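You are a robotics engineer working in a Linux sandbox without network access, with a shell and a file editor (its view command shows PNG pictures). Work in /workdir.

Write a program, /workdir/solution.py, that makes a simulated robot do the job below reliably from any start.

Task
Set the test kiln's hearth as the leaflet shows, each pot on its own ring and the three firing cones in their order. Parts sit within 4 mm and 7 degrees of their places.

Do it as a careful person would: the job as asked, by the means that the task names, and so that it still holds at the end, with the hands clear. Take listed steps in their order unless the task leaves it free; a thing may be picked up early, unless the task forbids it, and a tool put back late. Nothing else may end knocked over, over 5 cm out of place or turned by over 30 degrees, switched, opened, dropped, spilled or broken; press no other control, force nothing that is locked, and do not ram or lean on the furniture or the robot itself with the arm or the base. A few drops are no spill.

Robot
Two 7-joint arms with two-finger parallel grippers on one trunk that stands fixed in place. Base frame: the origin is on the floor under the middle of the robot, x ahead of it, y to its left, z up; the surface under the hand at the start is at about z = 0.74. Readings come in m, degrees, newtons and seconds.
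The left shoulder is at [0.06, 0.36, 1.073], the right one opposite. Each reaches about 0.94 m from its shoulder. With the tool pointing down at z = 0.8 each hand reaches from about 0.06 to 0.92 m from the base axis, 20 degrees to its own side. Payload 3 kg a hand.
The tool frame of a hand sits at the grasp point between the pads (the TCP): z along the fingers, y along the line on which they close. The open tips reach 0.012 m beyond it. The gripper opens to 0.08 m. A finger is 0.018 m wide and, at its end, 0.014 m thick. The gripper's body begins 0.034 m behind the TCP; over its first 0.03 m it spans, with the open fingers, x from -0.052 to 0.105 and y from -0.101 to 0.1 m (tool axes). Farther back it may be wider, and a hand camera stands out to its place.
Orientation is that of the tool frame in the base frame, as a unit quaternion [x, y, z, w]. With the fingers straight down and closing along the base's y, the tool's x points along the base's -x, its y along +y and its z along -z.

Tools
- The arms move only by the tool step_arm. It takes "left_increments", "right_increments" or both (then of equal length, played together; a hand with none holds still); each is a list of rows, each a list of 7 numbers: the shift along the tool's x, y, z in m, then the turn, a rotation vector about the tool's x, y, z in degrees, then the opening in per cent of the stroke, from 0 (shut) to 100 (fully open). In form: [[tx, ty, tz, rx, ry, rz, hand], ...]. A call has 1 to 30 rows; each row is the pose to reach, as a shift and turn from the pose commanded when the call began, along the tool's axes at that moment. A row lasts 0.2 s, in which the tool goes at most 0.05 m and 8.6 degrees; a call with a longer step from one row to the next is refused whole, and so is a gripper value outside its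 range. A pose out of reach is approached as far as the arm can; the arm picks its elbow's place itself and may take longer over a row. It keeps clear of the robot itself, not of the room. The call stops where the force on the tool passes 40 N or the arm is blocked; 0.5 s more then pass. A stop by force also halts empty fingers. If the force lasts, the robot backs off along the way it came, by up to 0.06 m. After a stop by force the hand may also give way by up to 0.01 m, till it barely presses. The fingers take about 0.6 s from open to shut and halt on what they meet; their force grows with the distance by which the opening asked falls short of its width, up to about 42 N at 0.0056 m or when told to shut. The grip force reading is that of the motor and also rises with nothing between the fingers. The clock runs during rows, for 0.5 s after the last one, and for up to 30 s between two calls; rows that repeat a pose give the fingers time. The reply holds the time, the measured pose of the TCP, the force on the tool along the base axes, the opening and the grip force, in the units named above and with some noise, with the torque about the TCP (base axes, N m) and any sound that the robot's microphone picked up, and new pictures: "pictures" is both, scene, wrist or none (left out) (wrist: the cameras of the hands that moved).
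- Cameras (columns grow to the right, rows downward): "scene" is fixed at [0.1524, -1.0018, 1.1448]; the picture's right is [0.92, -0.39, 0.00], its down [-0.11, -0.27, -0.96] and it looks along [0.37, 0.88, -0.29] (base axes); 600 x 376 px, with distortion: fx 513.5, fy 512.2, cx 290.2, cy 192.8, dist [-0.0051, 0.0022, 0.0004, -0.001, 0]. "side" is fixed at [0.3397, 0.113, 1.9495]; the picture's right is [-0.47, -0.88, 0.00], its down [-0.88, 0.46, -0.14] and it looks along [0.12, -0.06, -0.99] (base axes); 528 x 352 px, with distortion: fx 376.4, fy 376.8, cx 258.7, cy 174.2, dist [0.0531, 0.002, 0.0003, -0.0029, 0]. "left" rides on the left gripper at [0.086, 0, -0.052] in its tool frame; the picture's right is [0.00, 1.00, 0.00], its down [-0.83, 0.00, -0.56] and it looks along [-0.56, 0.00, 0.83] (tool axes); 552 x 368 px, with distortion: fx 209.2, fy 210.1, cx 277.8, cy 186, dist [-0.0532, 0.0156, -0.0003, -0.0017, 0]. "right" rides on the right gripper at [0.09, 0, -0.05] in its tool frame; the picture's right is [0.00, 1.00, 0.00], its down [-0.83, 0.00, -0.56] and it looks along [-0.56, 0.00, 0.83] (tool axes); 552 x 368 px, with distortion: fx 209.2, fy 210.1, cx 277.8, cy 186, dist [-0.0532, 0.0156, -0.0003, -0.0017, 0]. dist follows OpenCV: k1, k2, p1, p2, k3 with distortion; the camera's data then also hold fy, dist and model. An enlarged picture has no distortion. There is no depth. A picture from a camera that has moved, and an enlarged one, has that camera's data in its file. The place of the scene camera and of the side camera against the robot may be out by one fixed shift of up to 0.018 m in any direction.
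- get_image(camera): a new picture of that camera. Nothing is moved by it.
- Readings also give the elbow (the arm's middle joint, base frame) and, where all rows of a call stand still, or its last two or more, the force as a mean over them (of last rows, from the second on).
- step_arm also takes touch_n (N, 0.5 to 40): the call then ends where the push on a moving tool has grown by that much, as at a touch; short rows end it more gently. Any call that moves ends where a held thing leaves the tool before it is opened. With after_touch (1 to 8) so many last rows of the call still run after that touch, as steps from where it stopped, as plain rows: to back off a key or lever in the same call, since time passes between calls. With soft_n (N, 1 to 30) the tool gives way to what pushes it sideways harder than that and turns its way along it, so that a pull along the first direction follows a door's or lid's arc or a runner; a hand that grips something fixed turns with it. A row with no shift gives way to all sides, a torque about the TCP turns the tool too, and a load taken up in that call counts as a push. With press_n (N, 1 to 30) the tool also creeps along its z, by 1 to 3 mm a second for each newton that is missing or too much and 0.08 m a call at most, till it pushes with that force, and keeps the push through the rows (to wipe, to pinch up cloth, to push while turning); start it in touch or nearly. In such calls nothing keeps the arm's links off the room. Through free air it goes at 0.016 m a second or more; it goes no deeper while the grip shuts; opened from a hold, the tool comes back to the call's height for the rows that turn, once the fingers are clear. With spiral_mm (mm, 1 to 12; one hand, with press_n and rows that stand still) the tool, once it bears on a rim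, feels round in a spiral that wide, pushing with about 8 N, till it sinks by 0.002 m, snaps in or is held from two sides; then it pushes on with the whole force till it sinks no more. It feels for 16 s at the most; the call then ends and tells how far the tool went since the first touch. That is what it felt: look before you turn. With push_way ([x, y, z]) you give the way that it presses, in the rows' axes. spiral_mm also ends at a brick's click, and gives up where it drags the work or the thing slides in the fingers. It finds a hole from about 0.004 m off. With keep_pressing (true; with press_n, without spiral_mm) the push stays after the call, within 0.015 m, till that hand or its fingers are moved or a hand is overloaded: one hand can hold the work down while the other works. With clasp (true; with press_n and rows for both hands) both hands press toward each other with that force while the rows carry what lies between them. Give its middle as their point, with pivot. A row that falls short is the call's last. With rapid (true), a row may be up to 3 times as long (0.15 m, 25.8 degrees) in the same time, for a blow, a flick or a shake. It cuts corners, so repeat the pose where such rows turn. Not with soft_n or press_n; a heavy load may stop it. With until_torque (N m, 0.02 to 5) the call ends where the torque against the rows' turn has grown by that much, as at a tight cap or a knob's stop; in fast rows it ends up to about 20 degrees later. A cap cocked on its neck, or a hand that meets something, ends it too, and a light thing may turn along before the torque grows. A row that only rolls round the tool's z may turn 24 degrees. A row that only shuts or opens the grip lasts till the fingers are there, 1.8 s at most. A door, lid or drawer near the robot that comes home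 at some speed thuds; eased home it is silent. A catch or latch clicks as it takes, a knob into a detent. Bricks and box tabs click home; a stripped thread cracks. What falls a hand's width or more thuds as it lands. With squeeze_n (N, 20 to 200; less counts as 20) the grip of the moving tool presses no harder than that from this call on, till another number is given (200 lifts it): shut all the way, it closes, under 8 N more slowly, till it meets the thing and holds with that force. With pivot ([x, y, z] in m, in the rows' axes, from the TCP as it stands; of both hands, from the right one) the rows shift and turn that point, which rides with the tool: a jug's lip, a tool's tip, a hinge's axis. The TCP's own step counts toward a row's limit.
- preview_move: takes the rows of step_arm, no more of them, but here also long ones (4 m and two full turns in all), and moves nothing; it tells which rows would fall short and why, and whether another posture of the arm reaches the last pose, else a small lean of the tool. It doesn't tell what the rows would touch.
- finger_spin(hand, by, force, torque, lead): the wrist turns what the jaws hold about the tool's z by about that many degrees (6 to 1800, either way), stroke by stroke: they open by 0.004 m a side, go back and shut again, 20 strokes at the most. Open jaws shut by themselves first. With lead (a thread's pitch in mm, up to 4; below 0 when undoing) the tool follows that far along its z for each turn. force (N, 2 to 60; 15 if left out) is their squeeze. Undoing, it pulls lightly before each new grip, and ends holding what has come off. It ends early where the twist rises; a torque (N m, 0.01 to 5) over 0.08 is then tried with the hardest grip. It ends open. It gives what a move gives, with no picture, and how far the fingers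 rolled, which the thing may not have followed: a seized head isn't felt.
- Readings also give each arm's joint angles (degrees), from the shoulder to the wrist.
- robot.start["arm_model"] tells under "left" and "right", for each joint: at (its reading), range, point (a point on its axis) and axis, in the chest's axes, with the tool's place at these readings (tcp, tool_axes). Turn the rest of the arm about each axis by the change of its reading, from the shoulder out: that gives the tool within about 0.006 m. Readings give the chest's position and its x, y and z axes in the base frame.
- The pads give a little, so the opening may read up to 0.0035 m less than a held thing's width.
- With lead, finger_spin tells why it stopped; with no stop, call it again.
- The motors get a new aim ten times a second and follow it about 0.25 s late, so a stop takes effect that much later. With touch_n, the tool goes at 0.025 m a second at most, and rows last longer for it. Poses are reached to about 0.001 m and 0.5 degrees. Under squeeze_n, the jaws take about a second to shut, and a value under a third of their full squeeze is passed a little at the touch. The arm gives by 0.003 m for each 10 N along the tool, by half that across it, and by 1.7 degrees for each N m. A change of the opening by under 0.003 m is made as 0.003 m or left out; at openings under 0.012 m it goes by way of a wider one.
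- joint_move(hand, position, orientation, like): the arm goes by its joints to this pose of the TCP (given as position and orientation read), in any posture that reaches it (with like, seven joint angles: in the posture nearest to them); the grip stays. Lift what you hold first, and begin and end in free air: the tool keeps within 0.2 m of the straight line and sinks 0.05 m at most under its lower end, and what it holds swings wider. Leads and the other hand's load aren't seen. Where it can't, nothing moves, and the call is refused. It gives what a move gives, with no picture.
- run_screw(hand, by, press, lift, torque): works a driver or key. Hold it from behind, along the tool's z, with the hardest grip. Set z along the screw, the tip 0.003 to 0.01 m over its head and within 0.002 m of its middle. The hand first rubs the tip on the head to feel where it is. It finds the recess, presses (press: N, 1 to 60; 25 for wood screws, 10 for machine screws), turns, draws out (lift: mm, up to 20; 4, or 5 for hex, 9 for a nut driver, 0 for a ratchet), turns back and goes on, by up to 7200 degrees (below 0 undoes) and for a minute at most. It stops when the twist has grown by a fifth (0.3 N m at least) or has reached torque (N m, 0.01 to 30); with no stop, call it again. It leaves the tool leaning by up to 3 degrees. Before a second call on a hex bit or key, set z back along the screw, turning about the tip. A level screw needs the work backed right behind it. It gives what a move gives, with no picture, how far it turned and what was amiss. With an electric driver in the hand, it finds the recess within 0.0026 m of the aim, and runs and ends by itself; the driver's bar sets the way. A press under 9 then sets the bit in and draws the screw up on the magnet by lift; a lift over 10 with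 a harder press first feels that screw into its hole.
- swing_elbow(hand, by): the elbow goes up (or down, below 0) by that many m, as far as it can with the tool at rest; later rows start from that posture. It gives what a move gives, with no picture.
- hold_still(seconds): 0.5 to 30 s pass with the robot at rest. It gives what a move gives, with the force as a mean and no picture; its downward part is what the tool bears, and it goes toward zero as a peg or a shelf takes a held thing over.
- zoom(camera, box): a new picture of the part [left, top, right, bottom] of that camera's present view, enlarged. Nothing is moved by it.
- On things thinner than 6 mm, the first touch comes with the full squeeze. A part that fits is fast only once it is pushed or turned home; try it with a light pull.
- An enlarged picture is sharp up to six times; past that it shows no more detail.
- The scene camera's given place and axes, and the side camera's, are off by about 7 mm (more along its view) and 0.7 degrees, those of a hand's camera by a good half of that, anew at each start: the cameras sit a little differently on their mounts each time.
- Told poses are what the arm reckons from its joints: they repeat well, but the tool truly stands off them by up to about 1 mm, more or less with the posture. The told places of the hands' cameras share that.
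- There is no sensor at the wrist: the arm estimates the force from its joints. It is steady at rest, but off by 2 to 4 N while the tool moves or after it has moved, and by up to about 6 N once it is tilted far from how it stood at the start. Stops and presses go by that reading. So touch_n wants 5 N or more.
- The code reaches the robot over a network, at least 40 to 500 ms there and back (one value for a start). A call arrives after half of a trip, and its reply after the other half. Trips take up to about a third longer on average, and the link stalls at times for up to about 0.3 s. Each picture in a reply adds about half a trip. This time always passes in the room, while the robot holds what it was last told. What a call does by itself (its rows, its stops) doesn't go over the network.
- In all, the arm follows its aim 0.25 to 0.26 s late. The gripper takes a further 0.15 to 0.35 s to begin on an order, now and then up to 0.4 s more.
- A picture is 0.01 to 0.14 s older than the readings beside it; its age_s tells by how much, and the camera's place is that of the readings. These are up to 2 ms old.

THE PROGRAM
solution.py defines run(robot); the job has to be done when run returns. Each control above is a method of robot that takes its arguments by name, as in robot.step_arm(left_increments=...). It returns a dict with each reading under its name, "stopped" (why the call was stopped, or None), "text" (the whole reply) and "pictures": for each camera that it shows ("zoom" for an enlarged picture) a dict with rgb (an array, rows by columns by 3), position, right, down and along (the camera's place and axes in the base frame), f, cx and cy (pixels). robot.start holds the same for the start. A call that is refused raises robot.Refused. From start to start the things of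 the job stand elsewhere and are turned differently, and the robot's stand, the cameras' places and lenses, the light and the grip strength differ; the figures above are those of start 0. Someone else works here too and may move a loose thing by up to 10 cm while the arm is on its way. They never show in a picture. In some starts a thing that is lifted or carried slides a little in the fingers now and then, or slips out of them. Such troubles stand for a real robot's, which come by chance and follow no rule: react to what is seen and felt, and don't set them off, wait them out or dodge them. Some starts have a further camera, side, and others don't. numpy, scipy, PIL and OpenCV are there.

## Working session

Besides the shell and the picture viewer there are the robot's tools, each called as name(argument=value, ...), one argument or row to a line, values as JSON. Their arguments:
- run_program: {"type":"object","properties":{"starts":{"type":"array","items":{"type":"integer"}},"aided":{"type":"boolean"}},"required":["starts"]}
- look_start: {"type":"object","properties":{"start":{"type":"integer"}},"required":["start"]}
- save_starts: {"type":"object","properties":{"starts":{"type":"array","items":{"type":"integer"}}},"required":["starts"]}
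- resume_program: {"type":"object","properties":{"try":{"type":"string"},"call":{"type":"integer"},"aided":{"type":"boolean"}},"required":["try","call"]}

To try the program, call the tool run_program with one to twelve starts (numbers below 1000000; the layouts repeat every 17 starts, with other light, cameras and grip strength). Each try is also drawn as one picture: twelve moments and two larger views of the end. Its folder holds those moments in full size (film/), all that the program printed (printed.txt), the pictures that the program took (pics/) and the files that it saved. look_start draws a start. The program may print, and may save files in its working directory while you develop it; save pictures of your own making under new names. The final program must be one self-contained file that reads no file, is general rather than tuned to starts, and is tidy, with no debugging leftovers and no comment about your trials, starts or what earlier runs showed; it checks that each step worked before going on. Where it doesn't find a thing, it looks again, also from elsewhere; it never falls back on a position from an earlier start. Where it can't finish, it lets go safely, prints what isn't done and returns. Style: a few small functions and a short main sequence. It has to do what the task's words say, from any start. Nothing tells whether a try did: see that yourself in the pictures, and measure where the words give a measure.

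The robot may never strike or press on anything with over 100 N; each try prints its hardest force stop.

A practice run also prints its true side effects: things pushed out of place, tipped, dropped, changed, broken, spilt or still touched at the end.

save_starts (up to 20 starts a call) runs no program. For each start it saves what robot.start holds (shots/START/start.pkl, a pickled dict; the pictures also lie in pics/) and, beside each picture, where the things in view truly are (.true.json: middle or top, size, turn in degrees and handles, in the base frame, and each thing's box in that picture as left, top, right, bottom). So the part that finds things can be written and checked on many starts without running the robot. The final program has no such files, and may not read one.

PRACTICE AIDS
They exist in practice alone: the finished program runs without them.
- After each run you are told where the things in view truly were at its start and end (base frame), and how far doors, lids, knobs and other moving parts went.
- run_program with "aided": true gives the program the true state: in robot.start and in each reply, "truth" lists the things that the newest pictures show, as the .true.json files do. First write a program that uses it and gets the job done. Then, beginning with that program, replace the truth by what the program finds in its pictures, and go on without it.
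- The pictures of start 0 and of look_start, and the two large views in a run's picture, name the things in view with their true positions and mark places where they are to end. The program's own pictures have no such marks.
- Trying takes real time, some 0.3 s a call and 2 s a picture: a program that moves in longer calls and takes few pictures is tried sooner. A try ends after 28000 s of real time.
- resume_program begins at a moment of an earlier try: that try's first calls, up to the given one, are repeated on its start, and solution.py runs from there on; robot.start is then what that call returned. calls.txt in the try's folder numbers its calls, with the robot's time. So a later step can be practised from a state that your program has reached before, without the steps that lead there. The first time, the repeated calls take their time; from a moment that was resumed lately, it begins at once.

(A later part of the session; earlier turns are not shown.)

```bash
cd /workdir; cat src/c_arm.py src/d_plan.py
```

```text
# ---------------------------------------------------------------- moving

DOWN = np.diag([-1.0, 1.0, -1.0])
SIDES = {'left': 1, 'right': -1}
WIDE_OPEN = 0.08
UPPER_ARM, FOREARM = 0.327, 0.393


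class Trouble(Exception):
    """A step did not work."""


class Blocked(Trouble):
    """An arm met something on its way."""

    def __init__(self, arm, pose, how):
        super().__init__(f'the {arm.side} arm {how}')
        self.arm, self.pose = arm, pose


class OutOfReach(Blocked):
    """An arm's joints don't take it to a pose."""


class Lost(Trouble):
    """A part is not where it was thought to be."""

    def __init__(self, thing, how):
        super().__init__(f'the {thing.name} {how}')
        self.thing = thing


def pointing(at, yaw=0, lean=0):
    """A tool pose with the fingers down, turned by yaw and leaning toward that yaw."""
    return Pose(np.array(at, float), turn('z', yaw) @ turn('y', -lean) @ DOWN)


def alike(one, other, metres, degrees):
    return np.linalg.norm(one.at - other.at) < metres and np.trace(one.axes.T @ other.axes) > 1 + 2 * np.cos(np.radians(degrees))


def block(xs, ys, zs):
    return MM * np.array(list(itertools.product(xs, ys, zs)), float)


def hand_outline(opening):
    """Convex solids in the tool frame that cover what a hand's camera sees of its own hand."""
    half = opening / 2 / MM
    solids = [block((-30, 30), (-104, 104), (-44, -34))]
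    for s in (1, -1):
        solids.append(block((-10, 10), (s * (half - 1), s * (half + 16)), (-7, 13)))
        solids.append(np.r_[block((-11, 11), (s * (half + 3), s * (half + 18)), [-6]),
                            block((-13, 13), (s * half, s * (half + 29)), (-36, -22))])
    return solids


class Arm:
    def __init__(self, robot, side):
        self.robot, self.side, self.sign = robot, side, SIDES[side]
        self.reading = robot.start
        self.shoulder = np.array(robot.start['chest position']) + robot.start['arm_model'][side]['point'][0]
        self.grip, self.load = WIDE_OPEN, None
        self.lens = Lens()
        camera, back = robot.start['pictures'][side], self.pose.inverse()
        self.camera = dict(camera, position=back.world(np.array(camera['position'])),
                           **{key: back.axes @ camera[key] for key in ('right', 'down', 'along')})

    @property
    def pose(self):
        return Pose(self.reading[self.side + '_position'] + self.lens.mount[6:],
                    Rotation.from_quat(self.reading[self.side + '_orientation']).as_matrix())

    @property
    def opening(self):
        return self.reading[self.side + '_opening']

    def bearing(self, at):
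        return np.degrees(np.arctan2(*(at - self.shoulder)[1::-1]))

    def forearm(self, pose):
        """With the tool at this pose and the elbow up: the wrist joint's place, the way back along the forearm,
        and the way to the side on which the forearm runs past the wrist."""
        along = pose.axes[:, 2]
        flange = pose.at - 0.207 * along
        back = direct = unit(self.shoulder - flange)
        for _ in range(2):
            way = back + 0.3 * direct
            inward = unit(way - way @ along * along)
            wrist = flange + 0.088 * inward
            line, span = unit(self.shoulder - wrist), np.linalg.norm(self.shoulder - wrist)
            rise = np.arccos(min((span ** 2 + FOREARM ** 2 - UPPER_ARM ** 2) / (2 * span * FOREARM), 1)) + 0.21
            back = np.cos(rise) * line + np.sin(rise) * unit(UP - line[2] * line)
        return wrist, back, self.sign * np.cross(inward, along)

    def stretch(self, pose):
        """The distance from shoulder to wrist."""
        return np.linalg.norm(self.forearm(pose)[0] - self.shoulder)

    def folding(self, pose):
        """Above 0 where the tool points so far outward that the wrist may fold under the forearm."""
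        flange = pose.at - 0.207 * pose.axes[:, 2]
        return 0.5 - unit(self.forearm(pose)[0] - flange) @ unit(self.shoulder - flange)

    def twist(self, pose):
        """How far the last joint is turned from the middle of its range."""
        x, y, _ = pose.inverse().world(self.forearm(pose)[0])
        return wrap(self.sign * np.degrees(np.arctan2(y, x)) + 45)

    def unwound(self, pose):
        """The pose as (x, y, z, tilt about x, tilt about y, yaw), the yaw counted within the wrist's range."""
        axis = np.cross(pose.axes[:, 2], UP)
        tilt = unit(axis) * np.arctan2(np.linalg.norm(axis), -pose.axes[2, 2])
        ahead = spin(-tilt) @ -pose.axes[:, 0]
        middle = self.bearing(pose.at) + self.sign * (self.twist(pose) - 45)
        return np.r_[pose.at, np.degrees(tilt[:2]), middle + wrap(np.degrees(np.arctan2(ahead[1], ahead[0])) - middle)]

    def between(self, start, end, step):
        """Poses from start to end, at most step (m) apart and turning the way that the wrist allows."""
        a, b = self.unwound(start), self.unwound(end)
        count = int(max(np.linalg.norm((b - a)[:3]) / step, (np.linalg.norm((b - a)[3:5]) + abs(b - a)[5]) / min(7, 300 * step)))
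        return [Pose(x[:3], spin(np.r_[np.radians(x[3:5]), 0]) @ turn('z', x[5]) @ DOWN) for x in np.linspace(a, b, count + 2)[1:]]

    def rows(self, poses, grips):
        """The poses as steps from here, their turns counted on past half a round."""
        rows, last = [], np.zeros(3)
        for step, grip in zip((self.pose.inverse() @ pose for pose in poses), grips):
            short = Rotation.from_matrix(step.axes).as_rotvec(degrees=True)
            last = min(short, short - 360 * unit(short), key=lambda way: np.linalg.norm(way - last))
            rows.append(np.r_[step.at, last, min(grip / 0.0008, 100)].tolist())
        return {self.side + '_increments': rows}

    def follow(self, poses, grips, **options):
        """Runs through the poses, one a row, with the load following. Only a touch that is felt for may end it early."""
        for first in range(0, len(poses), 24):
            start, rows, self.grip = self.pose, poses[first:first + 24], grips[first:first + 24][-1]
            self.reading = self.robot.step_arm(**self.rows(rows, grips[first:]), **options)
            stopped, load = self.reading['stopped'] or '', self.load
            if load:
                load.set(self.pose @ start.inverse() @ load)
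                if self.opening < 0.002 or 'left the tool' in stopped:
                    self.load = None
                    raise Lost(load, 'slipped from the fingers')
            if stopped and 'touch_n' not in options:
                raise Blocked(self, self.pose, 'was ' + stopped)
            if stopped:
                return
            if not alike(self.pose, rows[-1], 0.015, 6):
                raise OutOfReach(self, poses[-1], 'fell short')

    def go(self, *stops, grip=None, step=0.04, **options):
        """Goes in straight lines through the stops."""
        path = [self.pose]
        for stop in stops:
            path += self.between(path[-1], stop, step)
        self.follow(path[1:] + path[-1:], [self.grip if grip is None else grip] * len(path), **options)

    def settle(self, pose, within):
        """Comes down to the pose, again from a little higher while the hand ends up beside it."""
        for _ in range(4):
            self.go(pose + 0.005 * UP, pose, step=0.004, touch_n=7)
            if self.reading['stopped'] or np.linalg.norm((self.pose.at - pose.at)[:2]) < within:
                return

    def straighten(self):
        """Brings the elbow back into the upright plane through the hand, which stays where it is."""
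        joints, bearing = self.reading[self.side + '_joint angles'], self.bearing(self.pose.at)
        if max(abs(joints[2]), abs(joints[4])) > 7:
            like = [-self.sign * bearing, -27, 0, 145, 0, 62, self.twist(self.pose) - 45]
            self.reading = self.robot.joint_move(hand=self.side, position=self.reading[self.side + '_position'],
                                                 orientation=self.reading[self.side + '_orientation'], like=like)

    def set_grip(self, opening, **options):
        """Opens or shuts the fingers, and goes on with that if a jolt halts them."""
        self.load = None
        for _ in range(3):
            with suppress(Blocked):
                return self.follow([self.pose] * 3, [opening] * 3, **options)

    def can_reach(self, *stops):
        path = [self.pose]
        for stop in stops:
            path += self.between(path[-1], stop, 0.04)[::-12][::-1]
        try:
            return 'short' not in self.robot.preview_move(**self.rows(path[1:], [self.grip] * len(path)))['text']
        except self.robot.Refused:
            return True

    def look(self, at=None, radius=None):
        """A picture from this hand; enlarged, if given a place and the radius to be shown around it."""
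        hand = [self.pose.world(solid) for solid in hand_outline(self.opening)]
        if at is None:
            return View(self.robot.get_image(camera=self.side)['pictures'][self.side], self.lens, hand)
        own, local = View(self.camera, self.lens, []), self.pose.inverse().world(at)
        size = np.array(self.camera['rgb'].shape[1::-1])
        half = size / 2 * np.clip(2 * radius * own.scale(local) / size[1], 1 / 6, 1)
        middle = np.clip(own.project(local), half, size - half)
        box = [int(edge) for edge in np.r_[middle - half, middle + half]]
        return View(self.robot.zoom(camera=self.side, box=box)['pictures']['zoom'], self.lens, hand)


# ---------------------------------------------------------------- keeping clear

CELL, CORNER, CELLS = 0.0025, np.array([0.05, -1.0]), (560, 800)
MARGINS = {0.003: np.inf, 0.006: 4, 0.010: 2, 0.016: 1}           # the cost of coming that close to something


def shell(xs, ys, zs):
    points = block(xs, ys, zs)
    return points[((points == points.min(0)) | (points == points.max(0))).any(1)]


BALL = np.array([(*(np.cos(rise) * way), np.sin(rise)) for rise in np.radians([-80, -60, -40, -20, 0]) for way in compass(14)])
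FOREARM_BALLS = MM * np.array([(0, -5, 66), (0, 40, 66), (0, 80, 66), (50, 82, 58), (100, 82, 55), (150, 70, 60),
                               (200, 35, 72), (250, 0, 75)])        # back from the wrist, aside, radius
PALM = np.r_[shell((-26, -13, 0, 13, 26), range(-90, 91, 9), (-34, -48, -62, -78, -95)),
             block((-24, -12, 0, 12, 24), (-101, 101), (-40, -52, -66, -80)),
             shell((-53, -40), (-16, -5, 5, 16), (-42, -55, -70)),
             block(range(36, 80, 9), (-6, 6), [-50]),
             shell(range(76, 117, 10), (-19, -6, 6, 19), range(-78, -35, 14)),
             [(*(0.058 * way), z) for way in compass(28) for z in np.arange(-0.26, -0.115, 0.02)]]


@cache
def finger_points(opening):
    half = opening / 2 / MM
    return np.concatenate([block((-9, -3, 3, 9), s * (half + np.array(ys)), [z]) for s in (1, -1) for z, ys in (
        (12, (0, 7, 14)), (4, (0, 15)), (-4, (0, 16)), (-12, (6, 21)), (-20, (10, 19, 27)), (-28, (10, 27)))])


def arm_points(arm, pose):
    """Points on the palm, the wrist and the underside of the forearm."""
    wrist, back, aside = arm.forearm(pose)
    balls = wrist + FOREARM_BALLS[:, :2] @ (back, aside)
    return np.r_[pose.world(PALM), (balls[:, None] + FOREARM_BALLS[:, 2, None, None] * BALL).reshape(-1, 3)]


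def surface(thing):
    """Points all over the thing, for clearance."""
    loops = thing.shape.loops
    if thing.shape.flat:
        return thing.world(shell(*np.linspace(loops.min((0, 1)), loops.max((0, 1)), 12).T / MM))
    return thing.world(np.linspace(loops[:-1, ::3], loops[1:, ::3], 7).reshape(-1, 3))


def disc(radius, cell=CELL):
    return cv2.getStructuringElement(cv2.MORPH_ELLIPSE, (2 * round(radius / cell) + 1,) * 2)


class Relief:
    """The heights of the room and of the things in it, widened by each of the margins."""

    def __init__(self, room, things):
        heights = np.zeros(CELLS, np.float32)
        for solid in sorted((thing.world(pair) for thing in things for pair in frusta(thing.shape)), key=lambda s: s[:, 2].max()):
            corners = (16 * (solid[:, :2] - CORNER)[:, ::-1] / CELL).round().astype(np.int32)
            cv2.fillConvexPoly(heights, cv2.convexHull(corners), solid[:, 2].max(), shift=4)
        self.widened = {margin: cv2.dilate(np.maximum(heights, room), disc(margin - CELL / 2)) for margin in MARGINS}

    def depth(self, points, margin):
        """How far the deepest of the points lies under the relief."""
        i, j = np.clip(np.rint((points[:, :2] - CORNER) / CELL), 0, np.array(CELLS) - 1).astype(int).T
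        return (self.widened[margin][i, j] - points[:, 2]).max()

    def cost(self, arm, pose, opening):
        """How awkward the pose is for the arm; infinite if it is out of reach or touches something."""
        fingers = pose.world(finger_points(opening))
        if self.depth(fingers, min(MARGINS)) > -0.001 or np.linalg.norm(pose.at - 0.207 * pose.axes[:, 2] - arm.shoulder) > 0.8:
            return np.inf
        stretch, twist = arm.stretch(pose), abs(arm.twist(pose))
        if stretch > 0.712 or twist > 146:
            return np.inf
        cost = 100 * max(stretch - 0.68, 0) + 2 * max(stretch - 0.5, 0) + 0.03 * max(twist - 110, 0) + 0.002 * twist
        cost += 16 * max(arm.folding(pose), 0)
        for points, headroom in ((arm_points(arm, pose), 1), (fingers, 0)):
            cost += next((price for margin, price in MARGINS.items() if self.depth(points, margin) > -headroom * margin - 0.001), 0)
        return cost


# ---------------------------------------------------------------- choosing grasps

@dataclass
class Grip:
    tips: float                    # height of the finger tips on the part
    width: float                   # of the part there
    spare: float                   # how much wider the fingers open to take it
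    yaws: tuple = (0,)             # of the hand against the part
    centre: tuple = (0, 0)         # between the fingers
    cost: float = 0
    roll: float = 0                # of the hand about its own axis


def endwise(length, radius):
    """A grip on both ends of a fallen part, that far from its axis."""
    return Grip(length / 2 - 0.0085, length, 0.012, centre=(radius, 0), cost=5, roll=90)


ANY_SIDE = tuple(range(0, 90, 15))
GRIPS = {
    TALL_PROP: [Grip(0.066, 0.030, 0.022)],
    SHORT_PROP: [Grip(0.038, 0.030, 0.022), Grip(0.046, 0.030, 0.012, cost=3)],
    BOTTLE: [Grip(0.062, 0.018, 0.022, ANY_SIDE), Grip(0.066, 0.018, 0.014, ANY_SIDE, cost=3)],
    CUP: [Grip(0.028, 0.048, 0.018), Grip(0.034, 0.048, 0.010, cost=3)],
    JAR: [Grip(0.0145, 0.047, 0.018), Grip(0.0205, 0.047, 0.010, cost=3)],
    LID: [Grip(0.0145, 0.013, 0.022)],
    HOLDER: [Grip(0.005, 0.0315, 0.018, (90,)),
             *(Grip(0.009, 0.0315, 0.010, (90,), (0, y), 2 + 100 * abs(y)) for y in (0, 0.022, -0.022)),
             *(Grip(0.010, 0.0775, 0.0025, (0,), (x, 0), 9 + 200 * abs(x)) for x in (0, 0.008, -0.008))],
    CONE: [Grip(0.027, 0.0084, 0.012, (90, 270), (0.0014, 0)), Grip(0.039, 0.0072, 0.012, (90, 270), (0.0012, 0), 3)],
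}
FALLEN_GRIPS = {
    TALL_PROP: [Grip(0.060, 0.030, 0.016), Grip(0.060, 0.030, 0.006, cost=3), Grip(0.030, 0.030, 0.010, cost=2),
                Grip(0.004, 0.030, 0.010, cost=4), Grip(0.090, 0.013, 0.006, cost=5)],
    SHORT_PROP: [Grip(0.037, 0.030, 0.016), Grip(0.037, 0.030, 0.006, cost=3), Grip(0.006, 0.030, 0.010, cost=3),
                 Grip(0.062, 0.013, 0.006, cost=4), endwise(0.0593, 0.017)],
    BOTTLE: [Grip(0.059, 0.018, 0.018, ANY_SIDE), Grip(0.020, 0.037, 0.012, cost=2)],
    CUP: [Grip(0.024, 0.048, 0.016), Grip(0.024, 0.048, 0.006, cost=3), Grip(0.015, 0.048, 0.014, cost=3), endwise(0.046, 0.0175)],
    JAR: [Grip(0.014, 0.047, 0.016), Grip(0.014, 0.047, 0.006, cost=3), Grip(0.009, 0.047, 0.014, cost=3), endwise(0.038, 0.016)],
    LID: [Grip(-0.003, 0.0455, 0.014)],
    HOLDER: [Grip(-0.001, 0.0775, 0.0025, centre=(0.004, 0)), Grip(-0.009, 0.0775, 0.0025, cost=3)],
}
RIGHTS = {TALL_PROP: 8, SHORT_PROP: 12, BOTTLE: 15, CUP: 26, JAR: 30, LID: 74, HOLDER: 40}    # tilts from which it drops onto its foot
LEANS = (0, 8, -12, 16, 24, -24, 32, -36, 40)
SIDE_LEANS = sorted((sign * lean for lean in range(34, 180, 8) for sign in (-1, 1)), key=lambda lean: abs(abs(lean) - 66))
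ENGAGES = {TALL_PROP: 0.012, SHORT_PROP: 0.011, LID: 0.007, CONE: 0.013}        # how far it slides onto a pin or into a hole


@dataclass
class Plan:
    cost: float
    arm: Arm
    grip: Grip
    pick: Pose             # the tool in the part's frame when it is taken
    place: Pose            # the tool in the goal's frame when it is let go

    @property
    def sideways(self):
        return self.pick.axes[2, 2] > -0.6


def holding(grip, yaw, lean):
    """The tool in the part's frame, with the middle of the pads on the part's axis."""
    tool = pointing((*grip.centre, grip.tips + 0.0085 * np.abs(turn('y', lean)[0]).sum()), yaw, lean)
    return tool @ Pose(-0.0035 * UP, turn('z', grip.roll))


def easiest(arm, relief, pose, holds, opening):
    """The cheapest of the holds on a part in that pose, with its cost. The fingers should close on a level."""
    costs = [relief.cost(arm, tool, opening) + 6 * abs(tool.axes[2, 1]) for tool in (pose @ hold for hold in holds)]
    return min(costs), holds[np.argmin(costs)]


def plans(arms, relief, thing, goal):
    """The ways to take the thing and set it on the goal, best first. A fallen thing is taken from the side."""
    rolls = [turned('z', angle) for angle in range(0, 360, thing.shape.period or 15)]
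    plumb = goal.inverse() @ Pose(thing.moved(goal).middle)
    ends, found = rolls if goal.fallen else [plumb @ roll @ plumb.inverse() for roll in rolls], []
    grips, leans = (FALLEN_GRIPS[thing.shape], SIDE_LEANS) if thing.fallen else (GRIPS[thing.shape], LEANS)
    for grip, lean, arm in itertools.product(grips, leans, arms):
        awkward = grip.cost + 0.08 * abs(abs(lean) - abs(leans[0])) + 0.5 * (lean < 0)
        if sum(plan.cost < awkward for plan in found) > 3 or (grip.roll and abs(lean) != 90):
            continue
        for yaw in grip.yaws:
            hold = holding(grip, yaw + 180 * (thing.fallen and lean > 0), lean)
            if hold.inverse().world(thing.shape.loops)[..., 2].min() < -0.031:             # it would meet the palm
                continue
            picking, pick = easiest(arm, relief, thing, [roll @ hold for roll in rolls], grip.width + grip.spare)
            if picking < np.inf:
                placing, place = easiest(arm, relief, goal, [end @ hold for end in ends], grip.width + min(grip.spare, 0.012))
                if placing < np.inf:
                    found.append(Plan(awkward + picking + placing, arm, grip, pick, place))
    return sorted(found, key=lambda plan: plan.cost)


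@dataclass
class ShelfPlan:
    cost: float
    arm: Arm
    slant: float           # of the fingers, away from the robot
    hold: Pose             # the tool in the shelf's frame
    lane: np.ndarray = None        # points that the hand and the shelf sweep over


def hinged(y, degrees):
    """A turn about the line along x that runs through this y."""
    return Pose(np.array([0, y, 0])) @ turned('x', degrees) @ Pose(np.array([0, -y, 0]))


def shelf_holding(side, slant, offset):
    """The tool in a shelf's frame: level, with the finger tips 22 mm in from the edge at that side."""
    axes = turn('x', -90 * side) @ turn('y', -slant) @ DOWN
    return Pose(np.array([offset, side * 0.078, 0.004]) - 0.012 * axes[:, 2], axes)


def levering(shelf, plan):
    """Tool poses and openings that bring one finger under the shelf's edge and lever it up on its stand."""
    side, steeper, path = plan.arm.sign, 0.16 * plan.slant, []
    for lifted, slope, opening, back in ((0, 42, 0.08, 0.045), (0, 42, 0.08, 0), (5, 38, 0.066, 0), (10, 33, 0.047, 0),
                                         (15, 28, 0.03, 0), (21, 22, 0.016, 0)):
        early = 1 - lifted / 21
        tool = plan.hold + (0, -side * (0.007 - MM * steeper * early), opening / 2 - 0.004) + -back * plan.hold.axes[:, 2]
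        path.append((shelf @ hinged(-0.05 * side, side * lifted) @ hinged(0.1 * side, side * (slope + steeper * early - lifted)) @ tool, opening))
    return path


def landing(goal, side):
    """The shelf resting on the far prop, its held edge still a little high so that the palm clears the hearth."""
    return goal @ hinged(-0.078 * side, 3.5 * side)


def leaving(goal, plan):
    """Tool poses and openings that let the shelf down and draw the fingers off it."""
    side = plan.arm.sign
    tilted = goal @ hinged(0.1 * side, 12 * side) @ plan.hold + 0.008 * UP
    return [(pose, 0.038) for pose in (landing(goal, side) @ plan.hold, tilted, tilted + -0.035 * tilted.axes[:, 2])]


def shelf_plans(arm, room, things, shelf, goal):
    """The ways to take the shelf by its outer edge and lay it on the goal, best first."""
    relief, found = Relief(np.where(room > BENCH + 0.01, room, 0), things), []
    for slant, offset in itertools.product((0, 10, 18, 26, 34, 42), (-0.008, 0.004, 0.016)):
        plan = ShelfPlan(0.1 * slant + 50 * abs(offset - 0.004), arm, slant, shelf_holding(arm.sign, slant, offset))
        paths = levering(shelf, plan), leaving(goal, plan)
        plan.cost += sum(max(relief.cost(arm, pose, opening) for pose, opening in path) for path in paths)
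        if plan.cost < np.inf:
            swept = [np.r_[arm_points(arm, pose), pose.world(finger_points(opening))] for pose, opening in sum(paths, [])]
            plan.lane = np.concatenate(swept + [shelf.world(block(range(-87, 88, 6), range(-110, 111, 10), [-25]))])
            found.append(plan)
    return sorted(found, key=lambda plan: plan.cost)
```

```bash
cd /workdir; cat src/e_survey.py src/f_work.py
```

```text
# ---------------------------------------------------------------- getting to know the bench

WHOLE_BENCH = (0.27, 0.68)         # how far from the hearth things may stand


def within_reach(arm, pose):
    while arm.stretch(pose) > 0.68:
        pose = pose + 0.01 * (arm.shoulder - pose.at) * (1, 1, 0)
    return pose


def viewpoint(arm, target, distance, swing=0, lean=0):
    """A pose in reach from which the hand's camera faces the target."""
    pose = pointing(target, arm.bearing(target) + swing * arm.sign, lean)
    return within_reach(arm, pose + -pose.axes @ (arm.camera['position'] + distance * arm.camera['along']))


def parking(arm):
    return pointing((0.45, 0.42 * arm.sign, 1.08))


def overview(arm, yaw=0):
    """Poses from which a hand's camera takes in its side of the bench."""
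    return [within_reach(arm, pointing((x, y * arm.sign, 1.08), yaw * arm.sign, lean)) for x, y, lean in (
        (0.50, 0.42, -10), (0.68, 0.40, -15), (0.52, 0.10, -10), (0.66, 0.10, -15))]


def pictures_from(arm, poses, *zoom):
    """Pictures from the poses, after which the hand is parked."""
    views = []
    for pose in poses:
        arm.go(pose)
        views.append(arm.look(*zoom))
    arm.go(arm.pose + max(1.08 - arm.pose.at[2], 0) * UP, parking(arm))
    arm.straighten()
    return views


def first_look(arms, hearth):
    """Each hand in turn pictures its side of the bench and then the hearth from all round."""
    wide, close = [], []
    for arm in arms:
        pictures_from(arm, [])
    for arm in arms:
        wide += pictures_from(arm, overview(arm))
        guesses = search(hearth.moved(Pose(np.array([0.68, 0, BENCH]))), wide[-4:], (0.25, 0.25), cell=0.004)
        if not guesses:
            raise Trouble('the hearth was not found')
        hearth.set(guesses[0][1])
        middle = hearth.spot((0, 0))
        close += pictures_from(arm, [viewpoint(arm, middle, *how) for how in (
            (0.28, 90, 0), (0.26, 40, -20), (0.33, 0, 15), (0.26, -60, -10), (0.28, -130, 0))], middle, 0.11)
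    calibrate(arms, wide + close, hearth)
    return wide


def calibrate(arms, views, hearth):
    """Finds how each camera sits on its hand, and the hearth's place, from the rings in all views."""
    sightings = []
    for view in views:
        seen = hearth.moved(hearth)
        if fit(seen, [view], (20, 20, 14, 0, 0, 3)) > 0.4 and fit(seen, [view], (2, 2, 2, 1, 1, 1)) > 0.6:
            trace = Trace(seen, view, view.clear(), 0.001)
            offsets, strength = trace.peaks()
            sightings.append((trace, offsets, np.sqrt(strength)))
    if any(sum(trace.view.lens is arm.lens for trace, _, _ in sightings) < 4 for arm in arms):
        raise Trouble("the hearth's rings were not seen well enough to calibrate the cameras")

    def misfit(x):
        for k, arm in enumerate(arms):
            arm.lens.mount[:] = x[4 + 9 * k:13 + 9 * k]
        hearth.set(Pose(x[:3], spin(x[3] * UP)))
        priors = np.r_[(x[2] - BENCH) / 0.0001, x[4:] / np.tile(np.repeat([0.006, 0.007, 0.0007], 3), len(arms))]
        return np.concatenate([weight * (trace.shifts(hearth) - offsets) / 0.0013 for trace, offsets, weight in sightings] + [priors])
    x = least_squares(misfit, np.r_[hearth.at, np.radians(hearth.yaw), np.zeros(9 * len(arms))], x_scale=0.001).x
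    misfit(least_squares(misfit, x, x_scale=0.001, loss='soft_l1', f_scale=0.6).x)


def room_heights(views, things):
    """Tall wherever the bench's top is not seen (kiln, leaflet, wall) and where the kiln's handles stand out,
    but level beyond the bench's open front and right edges; and the corner where these meet."""
    grid = CORNER + CELL * np.dstack(np.indices(CELLS))
    free = plan_view(views, [view.clear() for view in views], 'bench', grid, BENCH)[0] > 0.6
    free = cv2.morphologyEx(free.astype(np.uint8), cv2.MORPH_OPEN, disc(0.005))
    front, right = np.argmax(free.sum(1) * CELL > 0.6), np.argmax(free.sum(0) * CELL > 0.2)
    covered = Relief(0, things).widened[max(MARGINS)] > 0
    tall = cv2.morphologyEx(((free == 0) & ~covered).astype(np.uint8), cv2.MORPH_OPEN, disc(0.03))
    tall[:front + 14] = tall[front + 14]
    tall[:, :right + 14] = tall[:, [right + 14]]
    cores = (cv2.distanceTransform(tall, cv2.DIST_L2, 5) * CELL > 0.14) * (1 - tall[0])
    tall = cv2.dilate(tall, disc(0.005)) | cv2.dilate(cores, np.ones((int(0.09 / CELL), int(0.4 / CELL))))
    return np.where(tall, BENCH + 0.34, BENCH).astype(np.float32), grid[front, right]


def cone_in(rack, colour, views):
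    """The cone of that colour, in the rack's hole where most of that colour stands."""
    def seen(hole):
        points = np.array([[rack.spot(hole, z) for z in (0.025, 0.035, 0.045)]])
        return sum(sample(view.like(colour), view.project(points)).sum() for view in views)
    return Thing(rack.spot(max(RACK_HOLES, key=seen), CONE_FOOT), rack.axes, colour + ' cone', CONE, colour)


# ---------------------------------------------------------------- the bench and what is known of it

class Bench:
    """The two arms, the things as they were last seen, and the goal of each part in the leaflet's order."""

    def __init__(self, robot):
        self.arms = [Arm(robot, side) for side in SIDES]
        self.hearth = part('hearth', HEARTH, 'brick')
        self.things, self.goals = [self.hearth], {}
        self.room, self.corner = BENCH, CORNER
        self.stops = []            # where an arm has met something or fallen short

    def others(self, *left_out):
        return [thing for thing in self.things if thing not in left_out]

    def relief(self, *left_out):
        return Relief(self.room, self.others(*left_out))

    def named(self, name):
        return [thing for thing in self.things if thing.name == name]

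    def to_do(self):
        return [thing for thing, goal in self.goals.items() if not seated(thing, goal, 1.25)]

    def arm_for(self, thing):
        return self.arms[int(thing.at[1] < self.hearth.at[1])]

    def socket(self, pose):
        """The thing into whose hole this pose goes and that hole, or None."""
        return next(((thing, hole) for thing in self.things for hole in thing.shape.holes
                     if np.linalg.norm((thing.spot(hole) - pose.at)[:2]) < 0.007
                     and 0.002 < pose.at[2] - thing.at[2] < thing.shape.height), None)

    def park(self):
        """Takes both hands out of the way; one that still holds something first lowers it till it rests."""
        for arm in sorted(self.arms, key=lambda arm: -arm.pose.axes[2, 2]):
            if arm.load:
                arm.go(arm.pose + (BENCH - arm.load.points[:, 2].min() - 0.005) * UP, step=0.005, touch_n=6)
                arm.set_grip(min(arm.opening + 0.012, WIDE_OPEN))
            if np.linalg.norm(arm.pose.at - parking(arm).at) > 0.01:
                with suppress(OutOfReach):
                    self.travel(arm, parking(arm))
                arm.straighten()

    def face(self, arm, pose):
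        """Brings an open hand as near as it gets to a pose from which it is to look."""
        with suppress(OutOfReach):
            self.travel(arm, pose, grip=WIDE_OPEN)

    def travel(self, arm, end, grip=None):
        """Up, across and down, no higher than hand and load need to clear everything."""
        relief, start = self.relief(arm.load), arm.pose
        carried = finger_points(max(arm.opening, grip or 0))
        if arm.load:
            carried = np.r_[carried, start.inverse().world(surface(arm.load))]
        level = max(pose.at[2] + relief.depth(np.r_[arm_points(arm, pose), pose.world(carried)], 0.010) + 0.015
                    for pose in [start] + arm.between(start, end, 0.012))
        above = [pose + max(min(level, 1.12) - pose.at[2], 0) * UP for pose in (start, end)]
        if arm.load and not arm.can_reach(*above, end):
            raise OutOfReach(arm, end, 'would fall short')
        if above[0].at[2] > start.at[2] + 0.002:
            arm.go(above[0], step=0.02)
        arm.go(above[1], grip=grip, step=0.03 if arm.load else 0.045)
        if above[1].at[2] > end.at[2]:
            arm.go(end, step=0.02)

    def survey(self):
        views = first_look(self.arms, self.hearth)
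        wanted = [part('three-ring shelf', MIDDLE_SHELF, 'white'), part('top shelf', TOP_SHELF, 'white')]
        wanted += [part(colour + ' cup', CUP, colour) for colour in ('yellow', 'red', 'white')]
        wanted += [part(colour + ' bottle', BOTTLE, colour) for colour in ('green', 'blue', 'black')]
        wanted += [part('short prop', SHORT_PROP, 'brown') for _ in PINS] + [part('jar', JAR, 'brown')]
        wanted += [part('tall prop', TALL_PROP, 'tan') for _ in PINS] + [part('lid', LID, 'brown')]
        wanted += [part('rack', RACK, 'tan'), part('cone holder', HOLDER, 'brick')]
        yaws = [-50, 50]
        for thing in wanted:
            while not find(thing, [Pose(self.hearth.at + STAND.height * thing.shelf * UP)], views, WHOLE_BENCH, self.things):
                if not yaws:
                    raise Trouble(f'the {thing.name} was not found')
                yaw = yaws.pop()
                views += [view for arm in self.arms for view in pictures_from(arm, overview(arm, yaw))]
            self.things.append(thing)
        self.things += [Thing(shelf.at - STAND.height * UP, shelf.axes, 'stand', STAND) for shelf in wanted[:2]]
        self.things += [cone_in(*self.named('rack'), colour, views) for colour in CONE_COLOURS]
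        self.room, self.corner = room_heights(views, self.things)

    def sight(self, arm, thing, play=None, frame=None, least=0.62, trust=0):
        """Looks for the thing in an enlarged picture. It is there if the share least of its features is found,
        and the place that is measured is taken over from the share trust on."""
        view = arm.look(thing.middle, 0.6 * max(thing.shape.height, 2 * thing.shape.radius) + 0.012)
        seen, slid, known = thing.moved(thing), thing.moved(thing + -0.003 * UP), self.others(thing)
        share = fit(seen, [view], play, known, frame)
        if thing is arm.load and (better := fit(slid, [view], play, known, frame)) > share + 0.025:
            seen, share = slid, better
        there = share > least and not view.coloured(seen, 'bench', known) > 0.3
        if there and share > trust:
            thing.set(seen)
        return there

    def centred(self, arm, pose):
        """The pose itself or, if it goes into a hole, the pose in that hole as it is seen now."""
        if not (pose.upright and self.socket(pose)):
            return pose
        thing, hole = self.socket(pose)
        if not self.sight(arm, thing, trust=0.85):
            raise Lost(thing, 'is not where it was')
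        return Pose(np.r_[thing.spot(hole)[:2], pose.at[2]], pose.axes)

    def review(self, arm):
        """Sees that the loose things in view still stand where they stood."""
        view = arm.look()
        for thing in self.others(self.hearth):
            if thing.at[2] < BENCH + 0.002 and thing.colour and view.coloured(thing, 'bench', self.others(thing)) > 0.5:
                raise Lost(thing, 'has been moved')

    def resting(self, thing):
        """The poses in which a thing may have come to rest about its last place: on any top or in a hole, at any tilt."""
        if thing.shape not in GRIPS:
            return [Pose(np.r_[thing.at[:2], BENCH + STAND.height * thing.shelf])]
        near = [other for other in self.others(thing) if other.shape.flat and gaps(thing.at * (1, 1, 0), other) < 0.06]
        levels = [BENCH] + [other.spot((0, 0))[2] for other in near]
        levels += [other.at[2] + CONE_FOOT for other in near if other.shape.holes and thing.shape is CONE]
        levels += [self.goals[thing].at[2]] * bool(gaps(thing.at * (1, 1, 0), self.hearth) < 0.06)
        ways = [thing.shape.tilted(tilt) for tilt in ((0, 136, 180) if thing.shape is LID else range(0, 181, 18))]
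        ways += [BOTTLE.tilted(90, 45)] * (thing.shape is BOTTLE)
        return [way + np.r_[thing.at[:2], level] for level in set(np.round(levels, 3)) for way in ways]

    def look_for(self, thing):
        """Finds a thing anew: from several sides of where it was last, then all over the bench."""
        self.park()
        arm, poses, views = self.arm_for(thing), self.resting(thing), []
        riders = {rider: thing.inverse() @ rider for rider in self.things if thing in (self.socket(rider) or ())}
        target = np.r_[thing.at[:2], max(pose.at[2] for pose in poses if pose.upright)]
        rounds = [([(arm, viewpoint(arm, target, 0.24, swing, -10)) for swing in (0, 70, -75, -130)], (0.13, 0.13)),
                  ([(arm, pose) for arm in self.arms for pose in overview(arm) + [parking(arm)]], (0.4, 0.9))]
        for stations, span in rounds:
            relief = self.relief()
            for arm, pose in stations:
                self.face(arm, pose + max(relief.depth(arm_points(arm, pose), 0.016) + 0.06, 0) * UP)
                views.append(arm.look())
            if find(thing, poses, views, span, self.others(thing, *riders)):
                for rider, seat in riders.items():
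                    rider.set(thing @ seat)
                return
        raise Trouble(f'the {thing.name} was not found again')

    def inspect(self, parts):
        """Measures the parts of one level once more, from a second side where one is hidden."""
        target = self.hearth.spot((0, 0), min(thing.middle[2] for thing in parts) - BENCH)
        for arm in self.arms[::-1]:
            if parts:
                self.park()
                self.face(arm, viewpoint(arm, target, 0.24, 0, -10))
                parts = [thing for thing in parts if not self.sight(arm, thing)]
        for thing in parts:
            self.look_for(thing)
```

```bash
cd /workdir; cat src/g_parts.py src/z_main.py
```

```text
# ---------------------------------------------------------------- handling the small parts

class NoWay(Trouble):
    """No grasp has room."""

    def __init__(self, thing):
        super().__init__(f'no way was found to take the {thing.name} to its place')


def seated(thing, goal, slack=1.0):
    twist = wrap(thing.yaw - goal.yaw, thing.shape.period) if thing.shape.period else 0
    return thing.upright and np.linalg.norm(thing.at - goal.at) < 0.0028 * slack and abs(twist) < 4.5 * slack


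def over(thing, tool, gap):
    """The tool raised, with the fingers sliding past the thing, till their tips are that far clear of it."""
    way = unit(UP - tool.axes[2, 1] * tool.axes[:, 1])
    return tool + ((thing.points @ way).max() - (tool.world(finger_points(0.02)) @ way).min() + gap) * way


def choose(bench, thing, goal):
    """The best plan that the arm can carry out and that keeps away from where it has met something."""
    for plan in plans(bench.arms, bench.relief(thing), thing, goal)[:8]:
        ends = thing @ plan.pick, goal @ plan.place
        met = any(stop.arm is plan.arm and alike(stop.pose, end, 0.08, 18) for stop in bench.stops for end in ends)
        if not met and plan.arm.can_reach(*(end + rise * UP for end in ends for rise in (0.08, 0, 0.08))):
            return plan
    raise NoWay(thing)


def approach(bench, arm, thing, above, opening):
    """Brings the hand to a pose above the thing, checking the things around, and measures it from there."""
    bench.travel(arm, above + max(BENCH + 0.16 - above.at[2], 0) * UP, grip=opening)
    bench.review(arm)
    arm.go(above, step=0.025)
    for pose in (bench.centred(arm, thing.moved(thing)), thing.moved(thing)):
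        thing.set(pose)
        if bench.sight(arm, thing, (1.5, 1.5, 0, 0, 0, 3) if thing.upright and bench.socket(thing) else None):
            return
    raise Lost(thing, 'is not where it was')


def take(bench, plan, thing):
    arm, grip = plan.arm, plan.grip
    approach(bench, arm, thing, over(thing, thing @ plan.pick, 0.02), grip.width + grip.spare)
    tool = thing @ plan.pick
    across, clear = tool.axes[:, 1], over(thing, tool, 0.004)
    for shift in (0, 0.0015, -0.0015):
        arm.go(clear + shift * across, step=0.008)
        arm.go(tool + shift * across, step=0.005, touch_n=7)
        if arm.pose.at[2] < tool.at[2] + 0.003:
            break
    else:
        raise Lost(thing, 'was in the way of the fingers')
    arm.set_grip(0, squeeze_n=20 if thing.shape is CONE else 200)
    if abs(arm.opening - grip.width) > 0.004:
        arm.set_grip(grip.width + grip.spare)
        raise Lost(thing, 'was missed by the fingers')
    thing.set(thing + (arm.pose.at - tool.at) @ across * across)
    arm.load = thing


def feel_held(bench, plan):
    """Measures how the load sits in the fingers; from the side the camera can't tell."""
    thing = plan.arm.load
    if not plan.sideways:
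        bench.sight(plan.arm, thing, (6, 2, 8, 2, 8, 5 * bool(thing.shape.period)), plan.arm.pose, trust=0.9)


def put(bench, plan, goal):
    """Sets the load down on the goal and lets go. Returns whether it sits there."""
    arm, thing = plan.arm, plan.arm.load
    turning, on_bench = plan.place @ plan.pick.inverse(), thing.moved(goal).points[:, 2].min() < BENCH + 0.003
    engages, hover = (0, 0.03) if on_bench else (ENGAGES.get(thing.shape, 0), 0.014)
    press = 0.006 if on_bench else 0.003 if thing.shape is CONE else -0.0005       # a shelf would tip under a push

    def tool(height):
        return goal @ turning @ thing.inverse() @ arm.pose + height * UP
    bench.travel(arm, tool(engages + hover))
    goal = bench.centred(arm, goal)
    feel_held(bench, plan)
    for attempt, shift in enumerate([(0, 0), (0, 0), *0.0018 * compass(4), *0.003 * compass(6)]):
        arm.settle(tool(engages + 0.003) + np.r_[shift, 0], 0.0005 if thing.shape is CONE else 0.001)
        arm.go(arm.pose + (goal.at[2] - thing.at[2] - press) * UP, step=0.0012, touch_n=6)
        if thing.at[2] < goal.at[2] + 0.004 or (attempt and not engages):
            break
        arm.go(arm.pose + 0.014 * UP, step=0.005)
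        feel_held(bench, plan)
    else:
        raise Trouble(f'the {thing.name} would not go into its place')
    thing.set(goal @ turning)
    if not let_go(bench, plan, thing):
        bench.look_for(thing)
    return seated(thing, goal)


def let_go(bench, plan, thing):
    """Opens the fingers and lifts them off; a part that clings to a pad is set down again.
    Returns whether the part is then seen standing there."""
    arm, low = plan.arm, plan.arm.pose
    for wider, deeper in ((0, 0.004), (0.008, 0.006), (0.016, 0.008)):
        arm.set_grip(plan.grip.width + min(plan.grip.spare, 0.012) + wider)
        arm.go(over(thing, low, 0.02), step=0.008)
        if plan.sideways or not thing.upright:
            return False
        if bench.sight(arm, thing):
            return True
        if not bench.sight(arm, thing.moved(thing + (arm.pose.at - low.at)), (6, 12, 8, 12, 12, 0), arm.pose, least=0.5):
            return False
        arm.go(low + -deeper * UP, step=0.005, touch_n=6)
    return False


def transfer(bench, thing, goal):
    """Takes the thing to the goal, or back to where it stood if that fails. Returns whether it sits on the goal."""
    plan = choose(bench, thing, goal)
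    take(bench, plan, thing)
    origin = Pose(thing.at, thing.axes)
    try:
        return put(bench, plan, goal)
    finally:
        if plan.arm.load:
            put(bench, replace(plan, place=plan.pick), origin)


# ---------------------------------------------------------------- handling the shelves

def lay_shelf(bench, shelf, goal):
    """Levers the shelf off its stand and lays it on the props, or back on its stand if that fails."""
    arm = bench.arm_for(shelf)
    bench.face(arm, viewpoint(arm, shelf.middle, 0.27, 0, -10))
    bench.review(arm)
    if not bench.sight(arm, shelf, (6, 6, 0, 0, 0, 4)):
        raise Lost(shelf, 'is not where it was')
    ways = shelf_plans(arm, bench.room, bench.others(shelf), shelf, goal)
    if not ways:
        raise NoWay(shelf)
    plan = ways[min(sum(stop.arm is arm for stop in bench.stops), len(ways) - 1)]
    path, origin = levering(shelf, plan), Pose(shelf.at, shelf.axes)
    try:
        take_shelf(bench, plan, shelf, path)
        return put_shelf(bench, plan, goal)
    finally:
        if arm.load:
            bench.travel(arm, path[-1][0])
            ease_off(arm, path[::-1])
            shelf.set(origin)


def take_shelf(bench, plan, shelf, path):
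    arm = plan.arm
    bench.travel(arm, path[0][0] + 0.06 * UP, grip=path[0][1])
    arm.go(path[0][0], step=0.02)
    for k, (pose, opening) in enumerate(path[1:]):
        try:
            arm.go(pose, grip=opening, step=0.005)
        except Blocked:
            ease_off(arm, path[k::-1])
            raise
    with suppress(Blocked):
        arm.go(arm.pose + -0.004 * UP, grip=0, squeeze_n=200)
    arm.set_grip(0)
    if abs(arm.opening - shelf.shape.height) > 0.003:
        ease_off(arm, path[::-1])
        raise Lost(shelf, 'was missed by the fingers')
    outward = arm.sign * shelf.axes[:, 1]
    shelf.set(arm.pose @ plan.hold.inverse())
    arm.load = shelf
    arm.go(arm.pose + (0.035 * UP + 0.012 * outward), step=0.008)


def ease_off(arm, path):
    """Opens the fingers little by little and draws them off a shelf."""
    for opening in np.arange(arm.opening + 0.005, path[0][1], 0.006):
        arm.set_grip(opening)
    for pose, opening in path:
        with suppress(Blocked):
            arm.go(pose, grip=opening, step=0.008)


def put_shelf(bench, plan, goal):
    """Lowers the held shelf over the pins while the other hand's camera watches it."""
    arm, shelf = plan.arm, plan.arm.load
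    watcher = next(other for other in bench.arms if other is not arm)

    def tool(height):
        return landing(goal, arm.sign) @ shelf.inverse() @ arm.pose + height * UP
    bench.travel(arm, tool(0.04))
    bench.face(watcher, viewpoint(watcher, shelf.middle, 0.27, 0, -10))
    for shift in [(0, 0), (0, 0), *0.002 * compass(4)]:
        for play in ((12, 12, 8, 3, 3, 6), (4, 4, 3, 1, 1, 2)):
            if not bench.sight(watcher, shelf, play, least=0.45):
                raise Trouble(f'the {shelf.name} was not seen in the hand')
            arm.go(tool(0.025) + np.r_[shift, 0], step=0.005)
        arm.go(tool(0.001) + np.r_[shift, 0], step=0.0015, touch_n=7)
        if shelf.at[2] < goal.at[2] + 0.01:
            break
        arm.go(tool(0.028), step=0.005)
    else:
        raise Trouble(f'the {shelf.name} would not go over the pins')
    ease_off(arm, leaving(goal, replace(plan, hold=shelf.inverse() @ arm.pose)))
    shelf.set(goal)
    if not (bench.sight(watcher, shelf, (5, 5, 5, 2, 2, 3), least=0.45) and seated(shelf, goal)):
        raise Trouble(f'the {shelf.name} does not lie on its props')
    return True


# ---------------------------------------------------------------- the job

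@contextmanager
def recovering(bench):
    """Finds again what a step has lost, and notes where an arm has met something."""
    try:
        bench.park()
        yield
    except Lost as loss:
        print(loss)
        bench.look_for(loss.thing)
    except Blocked as stop:
        print(stop)
        bench.stops.append(stop)


def bring(bench, thing, goal):
    """Brings the thing to the goal, seeing to whatever is moved, dropped or in the way meanwhile."""
    for attempt in range(10):
        if attempt > 2 and seated(thing, goal, 1.25):
            return
        if thing.fallen and thing.shape not in FALLEN_GRIPS:
            raise Trouble(f'the {thing.name} lies on its side, where the fingers get no hold on it')
        with recovering(bench):
            try:
                if thing.fallen:
                    stand_up(bench, thing)
                elif (lay_shelf if thing.shelf else transfer)(bench, thing, goal):
                    return
            except NoWay:
                if not (tug(bench, thing) or clear_around(bench, thing)):
                    raise
    raise Trouble(f'the {thing.name} would not sit in its place')


def stand_up(bench, thing):
    """Turns a fallen thing back onto its foot or, failing that, lays it where that can be done."""
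    for pose in free_spots(bench, thing, bench.others(thing))[:6]:
        with suppress(NoWay):
            return transfer(bench, thing, pose)
    raise NoWay(thing)


def open_bench(bench, thing, reliefs, lanes):
    """Places on the bench with room for the thing, out of the lanes; the nearest first."""
    reach = max(thing.shape.radius, thing.fallen * thing.shape.height / 2) + 0.012
    around = np.c_[np.r_[compass(8) / 2, compass(24)] * reach, np.full(32, 0.001)]
    places = itertools.product(np.arange(bench.corner[0] + reach + 0.008, 1, 0.02), np.arange(bench.corner[1] + 0.1, 0.7, 0.02))
    spots = [Pose(np.array([x, y, BENCH]), turn('z', 37 * k)) for k, (x, y) in enumerate(places)]
    return [spot for spot in sorted(spots, key=lambda spot: np.linalg.norm(spot.at - thing.at))
            if max(relief.depth(spot.world(around), 0.016) for relief in reliefs) < 0 and gaps(lanes, thing.moved(spot)).min() > 0.025]


def releases(thing):
    """How a thing may be let go on the bench: the cost, its tilt then, and its tilt once it has come to rest.
    One that is upside down is first laid on its side."""
    if not thing.fallen:
        return [(0, 0, 0)]
    if thing.axes[2, 2] < -0.9 and thing.shape is not LID:
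        return [(0, 100, 88), (2, 112, 88), (16, 180, 180)]
    rights, lying = RIGHTS[thing.shape], 135 if thing.shape is LID else 88
    return [way for way in ((0, 0, 0), (2, rights / 2, 0), (4, rights, 0), (16, lying, lying)) if way[1] > lying - 90]


def free_spots(bench, thing, later, lanes=np.zeros((1, 3)), worst=np.inf):
    """Poses on the bench, best first, from which the thing can go on when the bench is as in later."""
    now, then, shape = bench.relief(thing), Relief(bench.room, later), thing.shape
    spots = open_bench(bench, thing, (now, then), lanes) if plans(bench.arms, now, thing, thing) else []
    found = []
    for k, spot in enumerate(spots[:600:5]):
        for price, tilt, rest in releases(thing):
            pose, rested = spot @ shape.tilted(tilt), thing.moved(spot @ shape.tilted(rest))
            there = plans(bench.arms, now, thing, pose)
            onward = there and plans(bench.arms, then, rested, spot @ shape.tilted(releases(rested)[-2][1]) if rest else bench.goals[thing])
            if onward and onward[0].cost < worst:
                price += 10 * np.linalg.norm(spot.at - thing.at) + 100 * bool(rest) * max(0.12 - min(spot.at[:2] - bench.corner), 0)
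                found.append((price + there[0].cost + onward[0].cost, pose))
        if any(cost < 5 + 0.6 * k for cost, _ in found):
            break
    if not found:
        raise NoWay(thing)
    return [pose for _, pose in sorted(found, key=lambda way: way[0])]


def tugs(bench, thing):
    """The ways to slide a part a little, under the shut finger tips, to where it can be taken: cost, arm, tool, shift."""
    relief, top = bench.relief(thing), np.r_[thing.middle[:2], thing.points[:, 2].max()]
    tools = [pointing(top, yaw, lean) @ Pose(-0.012 * UP) for yaw in range(0, 360, 15) for lean in (0, -15, 15, 30)]
    across = unit(thing.axes[:, 1] * (1, 1, 0))
    for length, way in itertools.product((0.02, 0.04, 0.06, 0.09), compass(12)):
        shift, shares = length * way @ (across, np.cross(across, UP)), np.linspace(0, 1, round(length / 0.012) + 1)
        end, rolls = thing.moved(thing + shift), not thing.shape.period and abs(shift @ across) > 0.018
        free = max(relief.depth(surface(thing) + share * shift + 0.002 * UP, 0.003) for share in shares[1:]) < 0
        if free and not rolls and (end.middle[:2] > bench.corner + 0.03).all():
            for onward, arm, tool in itertools.product(plans(bench.arms, relief, end, end)[:1], bench.arms, tools):
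                cost = max(relief.cost(arm, tool + share * shift, 0) for share in shares) + 8 * (1 + tool.axes[2, 2])
                yield onward.cost / 2 + cost + 50 * length, arm, tool, shift


def wedged(bench, thing):
    return not any(plan.cost < 18 for plan in plans(bench.arms, bench.relief(thing), thing, thing))


def tug(bench, thing):
    """Slides a low part that is wedged out into the open. Returns whether it did."""
    if not (thing.fallen or thing.shape is HOLDER) or not wedged(bench, thing):
        return False
    for cost, arm, tool, shift in sorted(tugs(bench, thing), key=lambda way: way[0])[:8]:
        if cost < np.inf and arm.can_reach(tool + 0.08 * UP, tool, tool + shift):
            approach(bench, arm, thing, tool + 0.05 * UP, 0)
            arm.go(tool + -0.004 * UP, step=0.004, touch_n=6)
            with suppress(OutOfReach):
                arm.go(arm.pose + shift, step=0.002, press_n=9)
            thing.set(thing + shift)
            arm.go(arm.pose + 0.03 * UP, step=0.005)
            bench.look_for(thing)
            return True
    return False


def clear_around(bench, thing):
    """Moves the nearest loose part away from the thing. Returns whether there was one."""
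    reach = thing.shape.radius + 0.09
    near = [other for other in bench.to_do() if other is not thing and not other.shelf and not bench.socket(other)
            and np.linalg.norm((other.middle - thing.middle)[:2]) < reach + 0.02]
    for other in sorted(near, key=lambda other: np.linalg.norm(other.middle - thing.middle)):
        zone = np.c_[thing.middle[:2] + np.concatenate([share * reach * compass(24) for share in (0.3, 0.65, 1)]), np.zeros(72)]
        with suppress(NoWay):
            bring(bench, other, free_spots(bench, other, bench.others(other), zone)[0])
            return True
    return False


def make_room(bench):
    """Looks ahead through the steps and sets aside what a shelf would hit or the stack would shut in."""
    parts, futures, lanes = bench.to_do(), [], []
    loose = [thing for thing in parts if thing.upright and not thing.shelf and not bench.socket(thing)]
    for k, thing in enumerate(parts):
        futures.append(bench.others(*parts[:k + 1]) + [earlier.moved(bench.goals[earlier]) for earlier in parts[:k]])
        if thing.shelf:
            fixed = [other for other in futures[k] if other not in loose]
            lanes += [(k, plan.lane) for plan in shelf_plans(bench.arm_for(thing), bench.room, fixed, thing, bench.goals[thing])[:1]]
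    for k, thing in enumerate(parts):
        if thing in loose:
            ahead = np.concatenate([lane for when, lane in lanes if when < k] + [np.zeros((1, 3))])
            ways = plans(bench.arms, Relief(bench.room, futures[k]), thing, bench.goals[thing])
            cost = ways[0].cost if ways and gaps(ahead, thing).min() > 0.012 else np.inf
            for _ in range(0 if ways else 3):
                with recovering(bench):
                    if wedged(bench, thing) and not tug(bench, thing):
                        clear_around(bench, thing)
            if cost > 9:
                with suppress(NoWay):
                    bring(bench, thing, free_spots(bench, thing, futures[k], ahead, cost - 2)[0])


def leaflet(bench):
    """The parts in the leaflet's order, each with its place."""
    first = HEARTH.height
    second = first + 0.088 + MIDDLE_SHELF.height
    third = second + 0.060 + TOP_SHELF.height
    steps = [('tall prop', first, PINS), ('black bottle', first, [BACK_RING]), ('green bottle', first, [LEFT_RING]),
             ('blue bottle', first, [RIGHT_RING]), ('three-ring shelf', second - MIDDLE_SHELF.height, [(0, 0)]),
             ('short prop', second, PINS), ('red cup', second, [BACK_RING]), ('white cup', second, [LEFT_RING]),
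             ('yellow cup', second, [RIGHT_RING]), ('top shelf', third - TOP_SHELF.height, [(0, 0)]),
             ('cone holder', third, [HOLDER_FRAME]), ('jar', third, [JAR_RING]), ('lid', third + JAR.height - ENGAGES[LID], [JAR_RING])]
    steps += [(colour + ' cone', third + CONE_FOOT, [np.add(HOLDER_FRAME, hole)]) for colour, hole in zip(CONE_COLOURS, CONE_HOLES)]
    return {thing: Pose(bench.hearth.spot(place, level), bench.hearth.axes) for name, level, places in steps
            for thing, place in zip(sorted(bench.named(name), key=lambda thing: thing.at[1]), places)}


def set_level(bench, parts):
    """Sets the parts that stand on one level, looks them over and sets again what is off."""
    make_room(bench)
    for _ in range(3):
        for thing in parts:
            if thing in bench.to_do():
                bring(bench, thing, bench.goals[thing])
        bench.inspect([thing for thing in parts if not thing.shelf])
        if not set(parts) & set(bench.to_do()):
            return
    raise Trouble('a level would not stay as it was set')


def run(robot):
    bench = Bench(robot)
    try:
        bench.survey()
        bench.goals = leaflet(bench)
        parts = list(bench.goals)
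        middle, top = (k for k, thing in enumerate(parts) if thing.shelf)
        for level in (parts[:middle], parts[middle:top], parts[top:]):
            set_level(bench, level)
    except Exception as trouble:
        print(f'Stopped because {trouble}. Not set:', ', '.join(thing.name for thing in bench.to_do()) or 'all parts')
    with suppress(Trouble, robot.Refused):
        bench.park()
```

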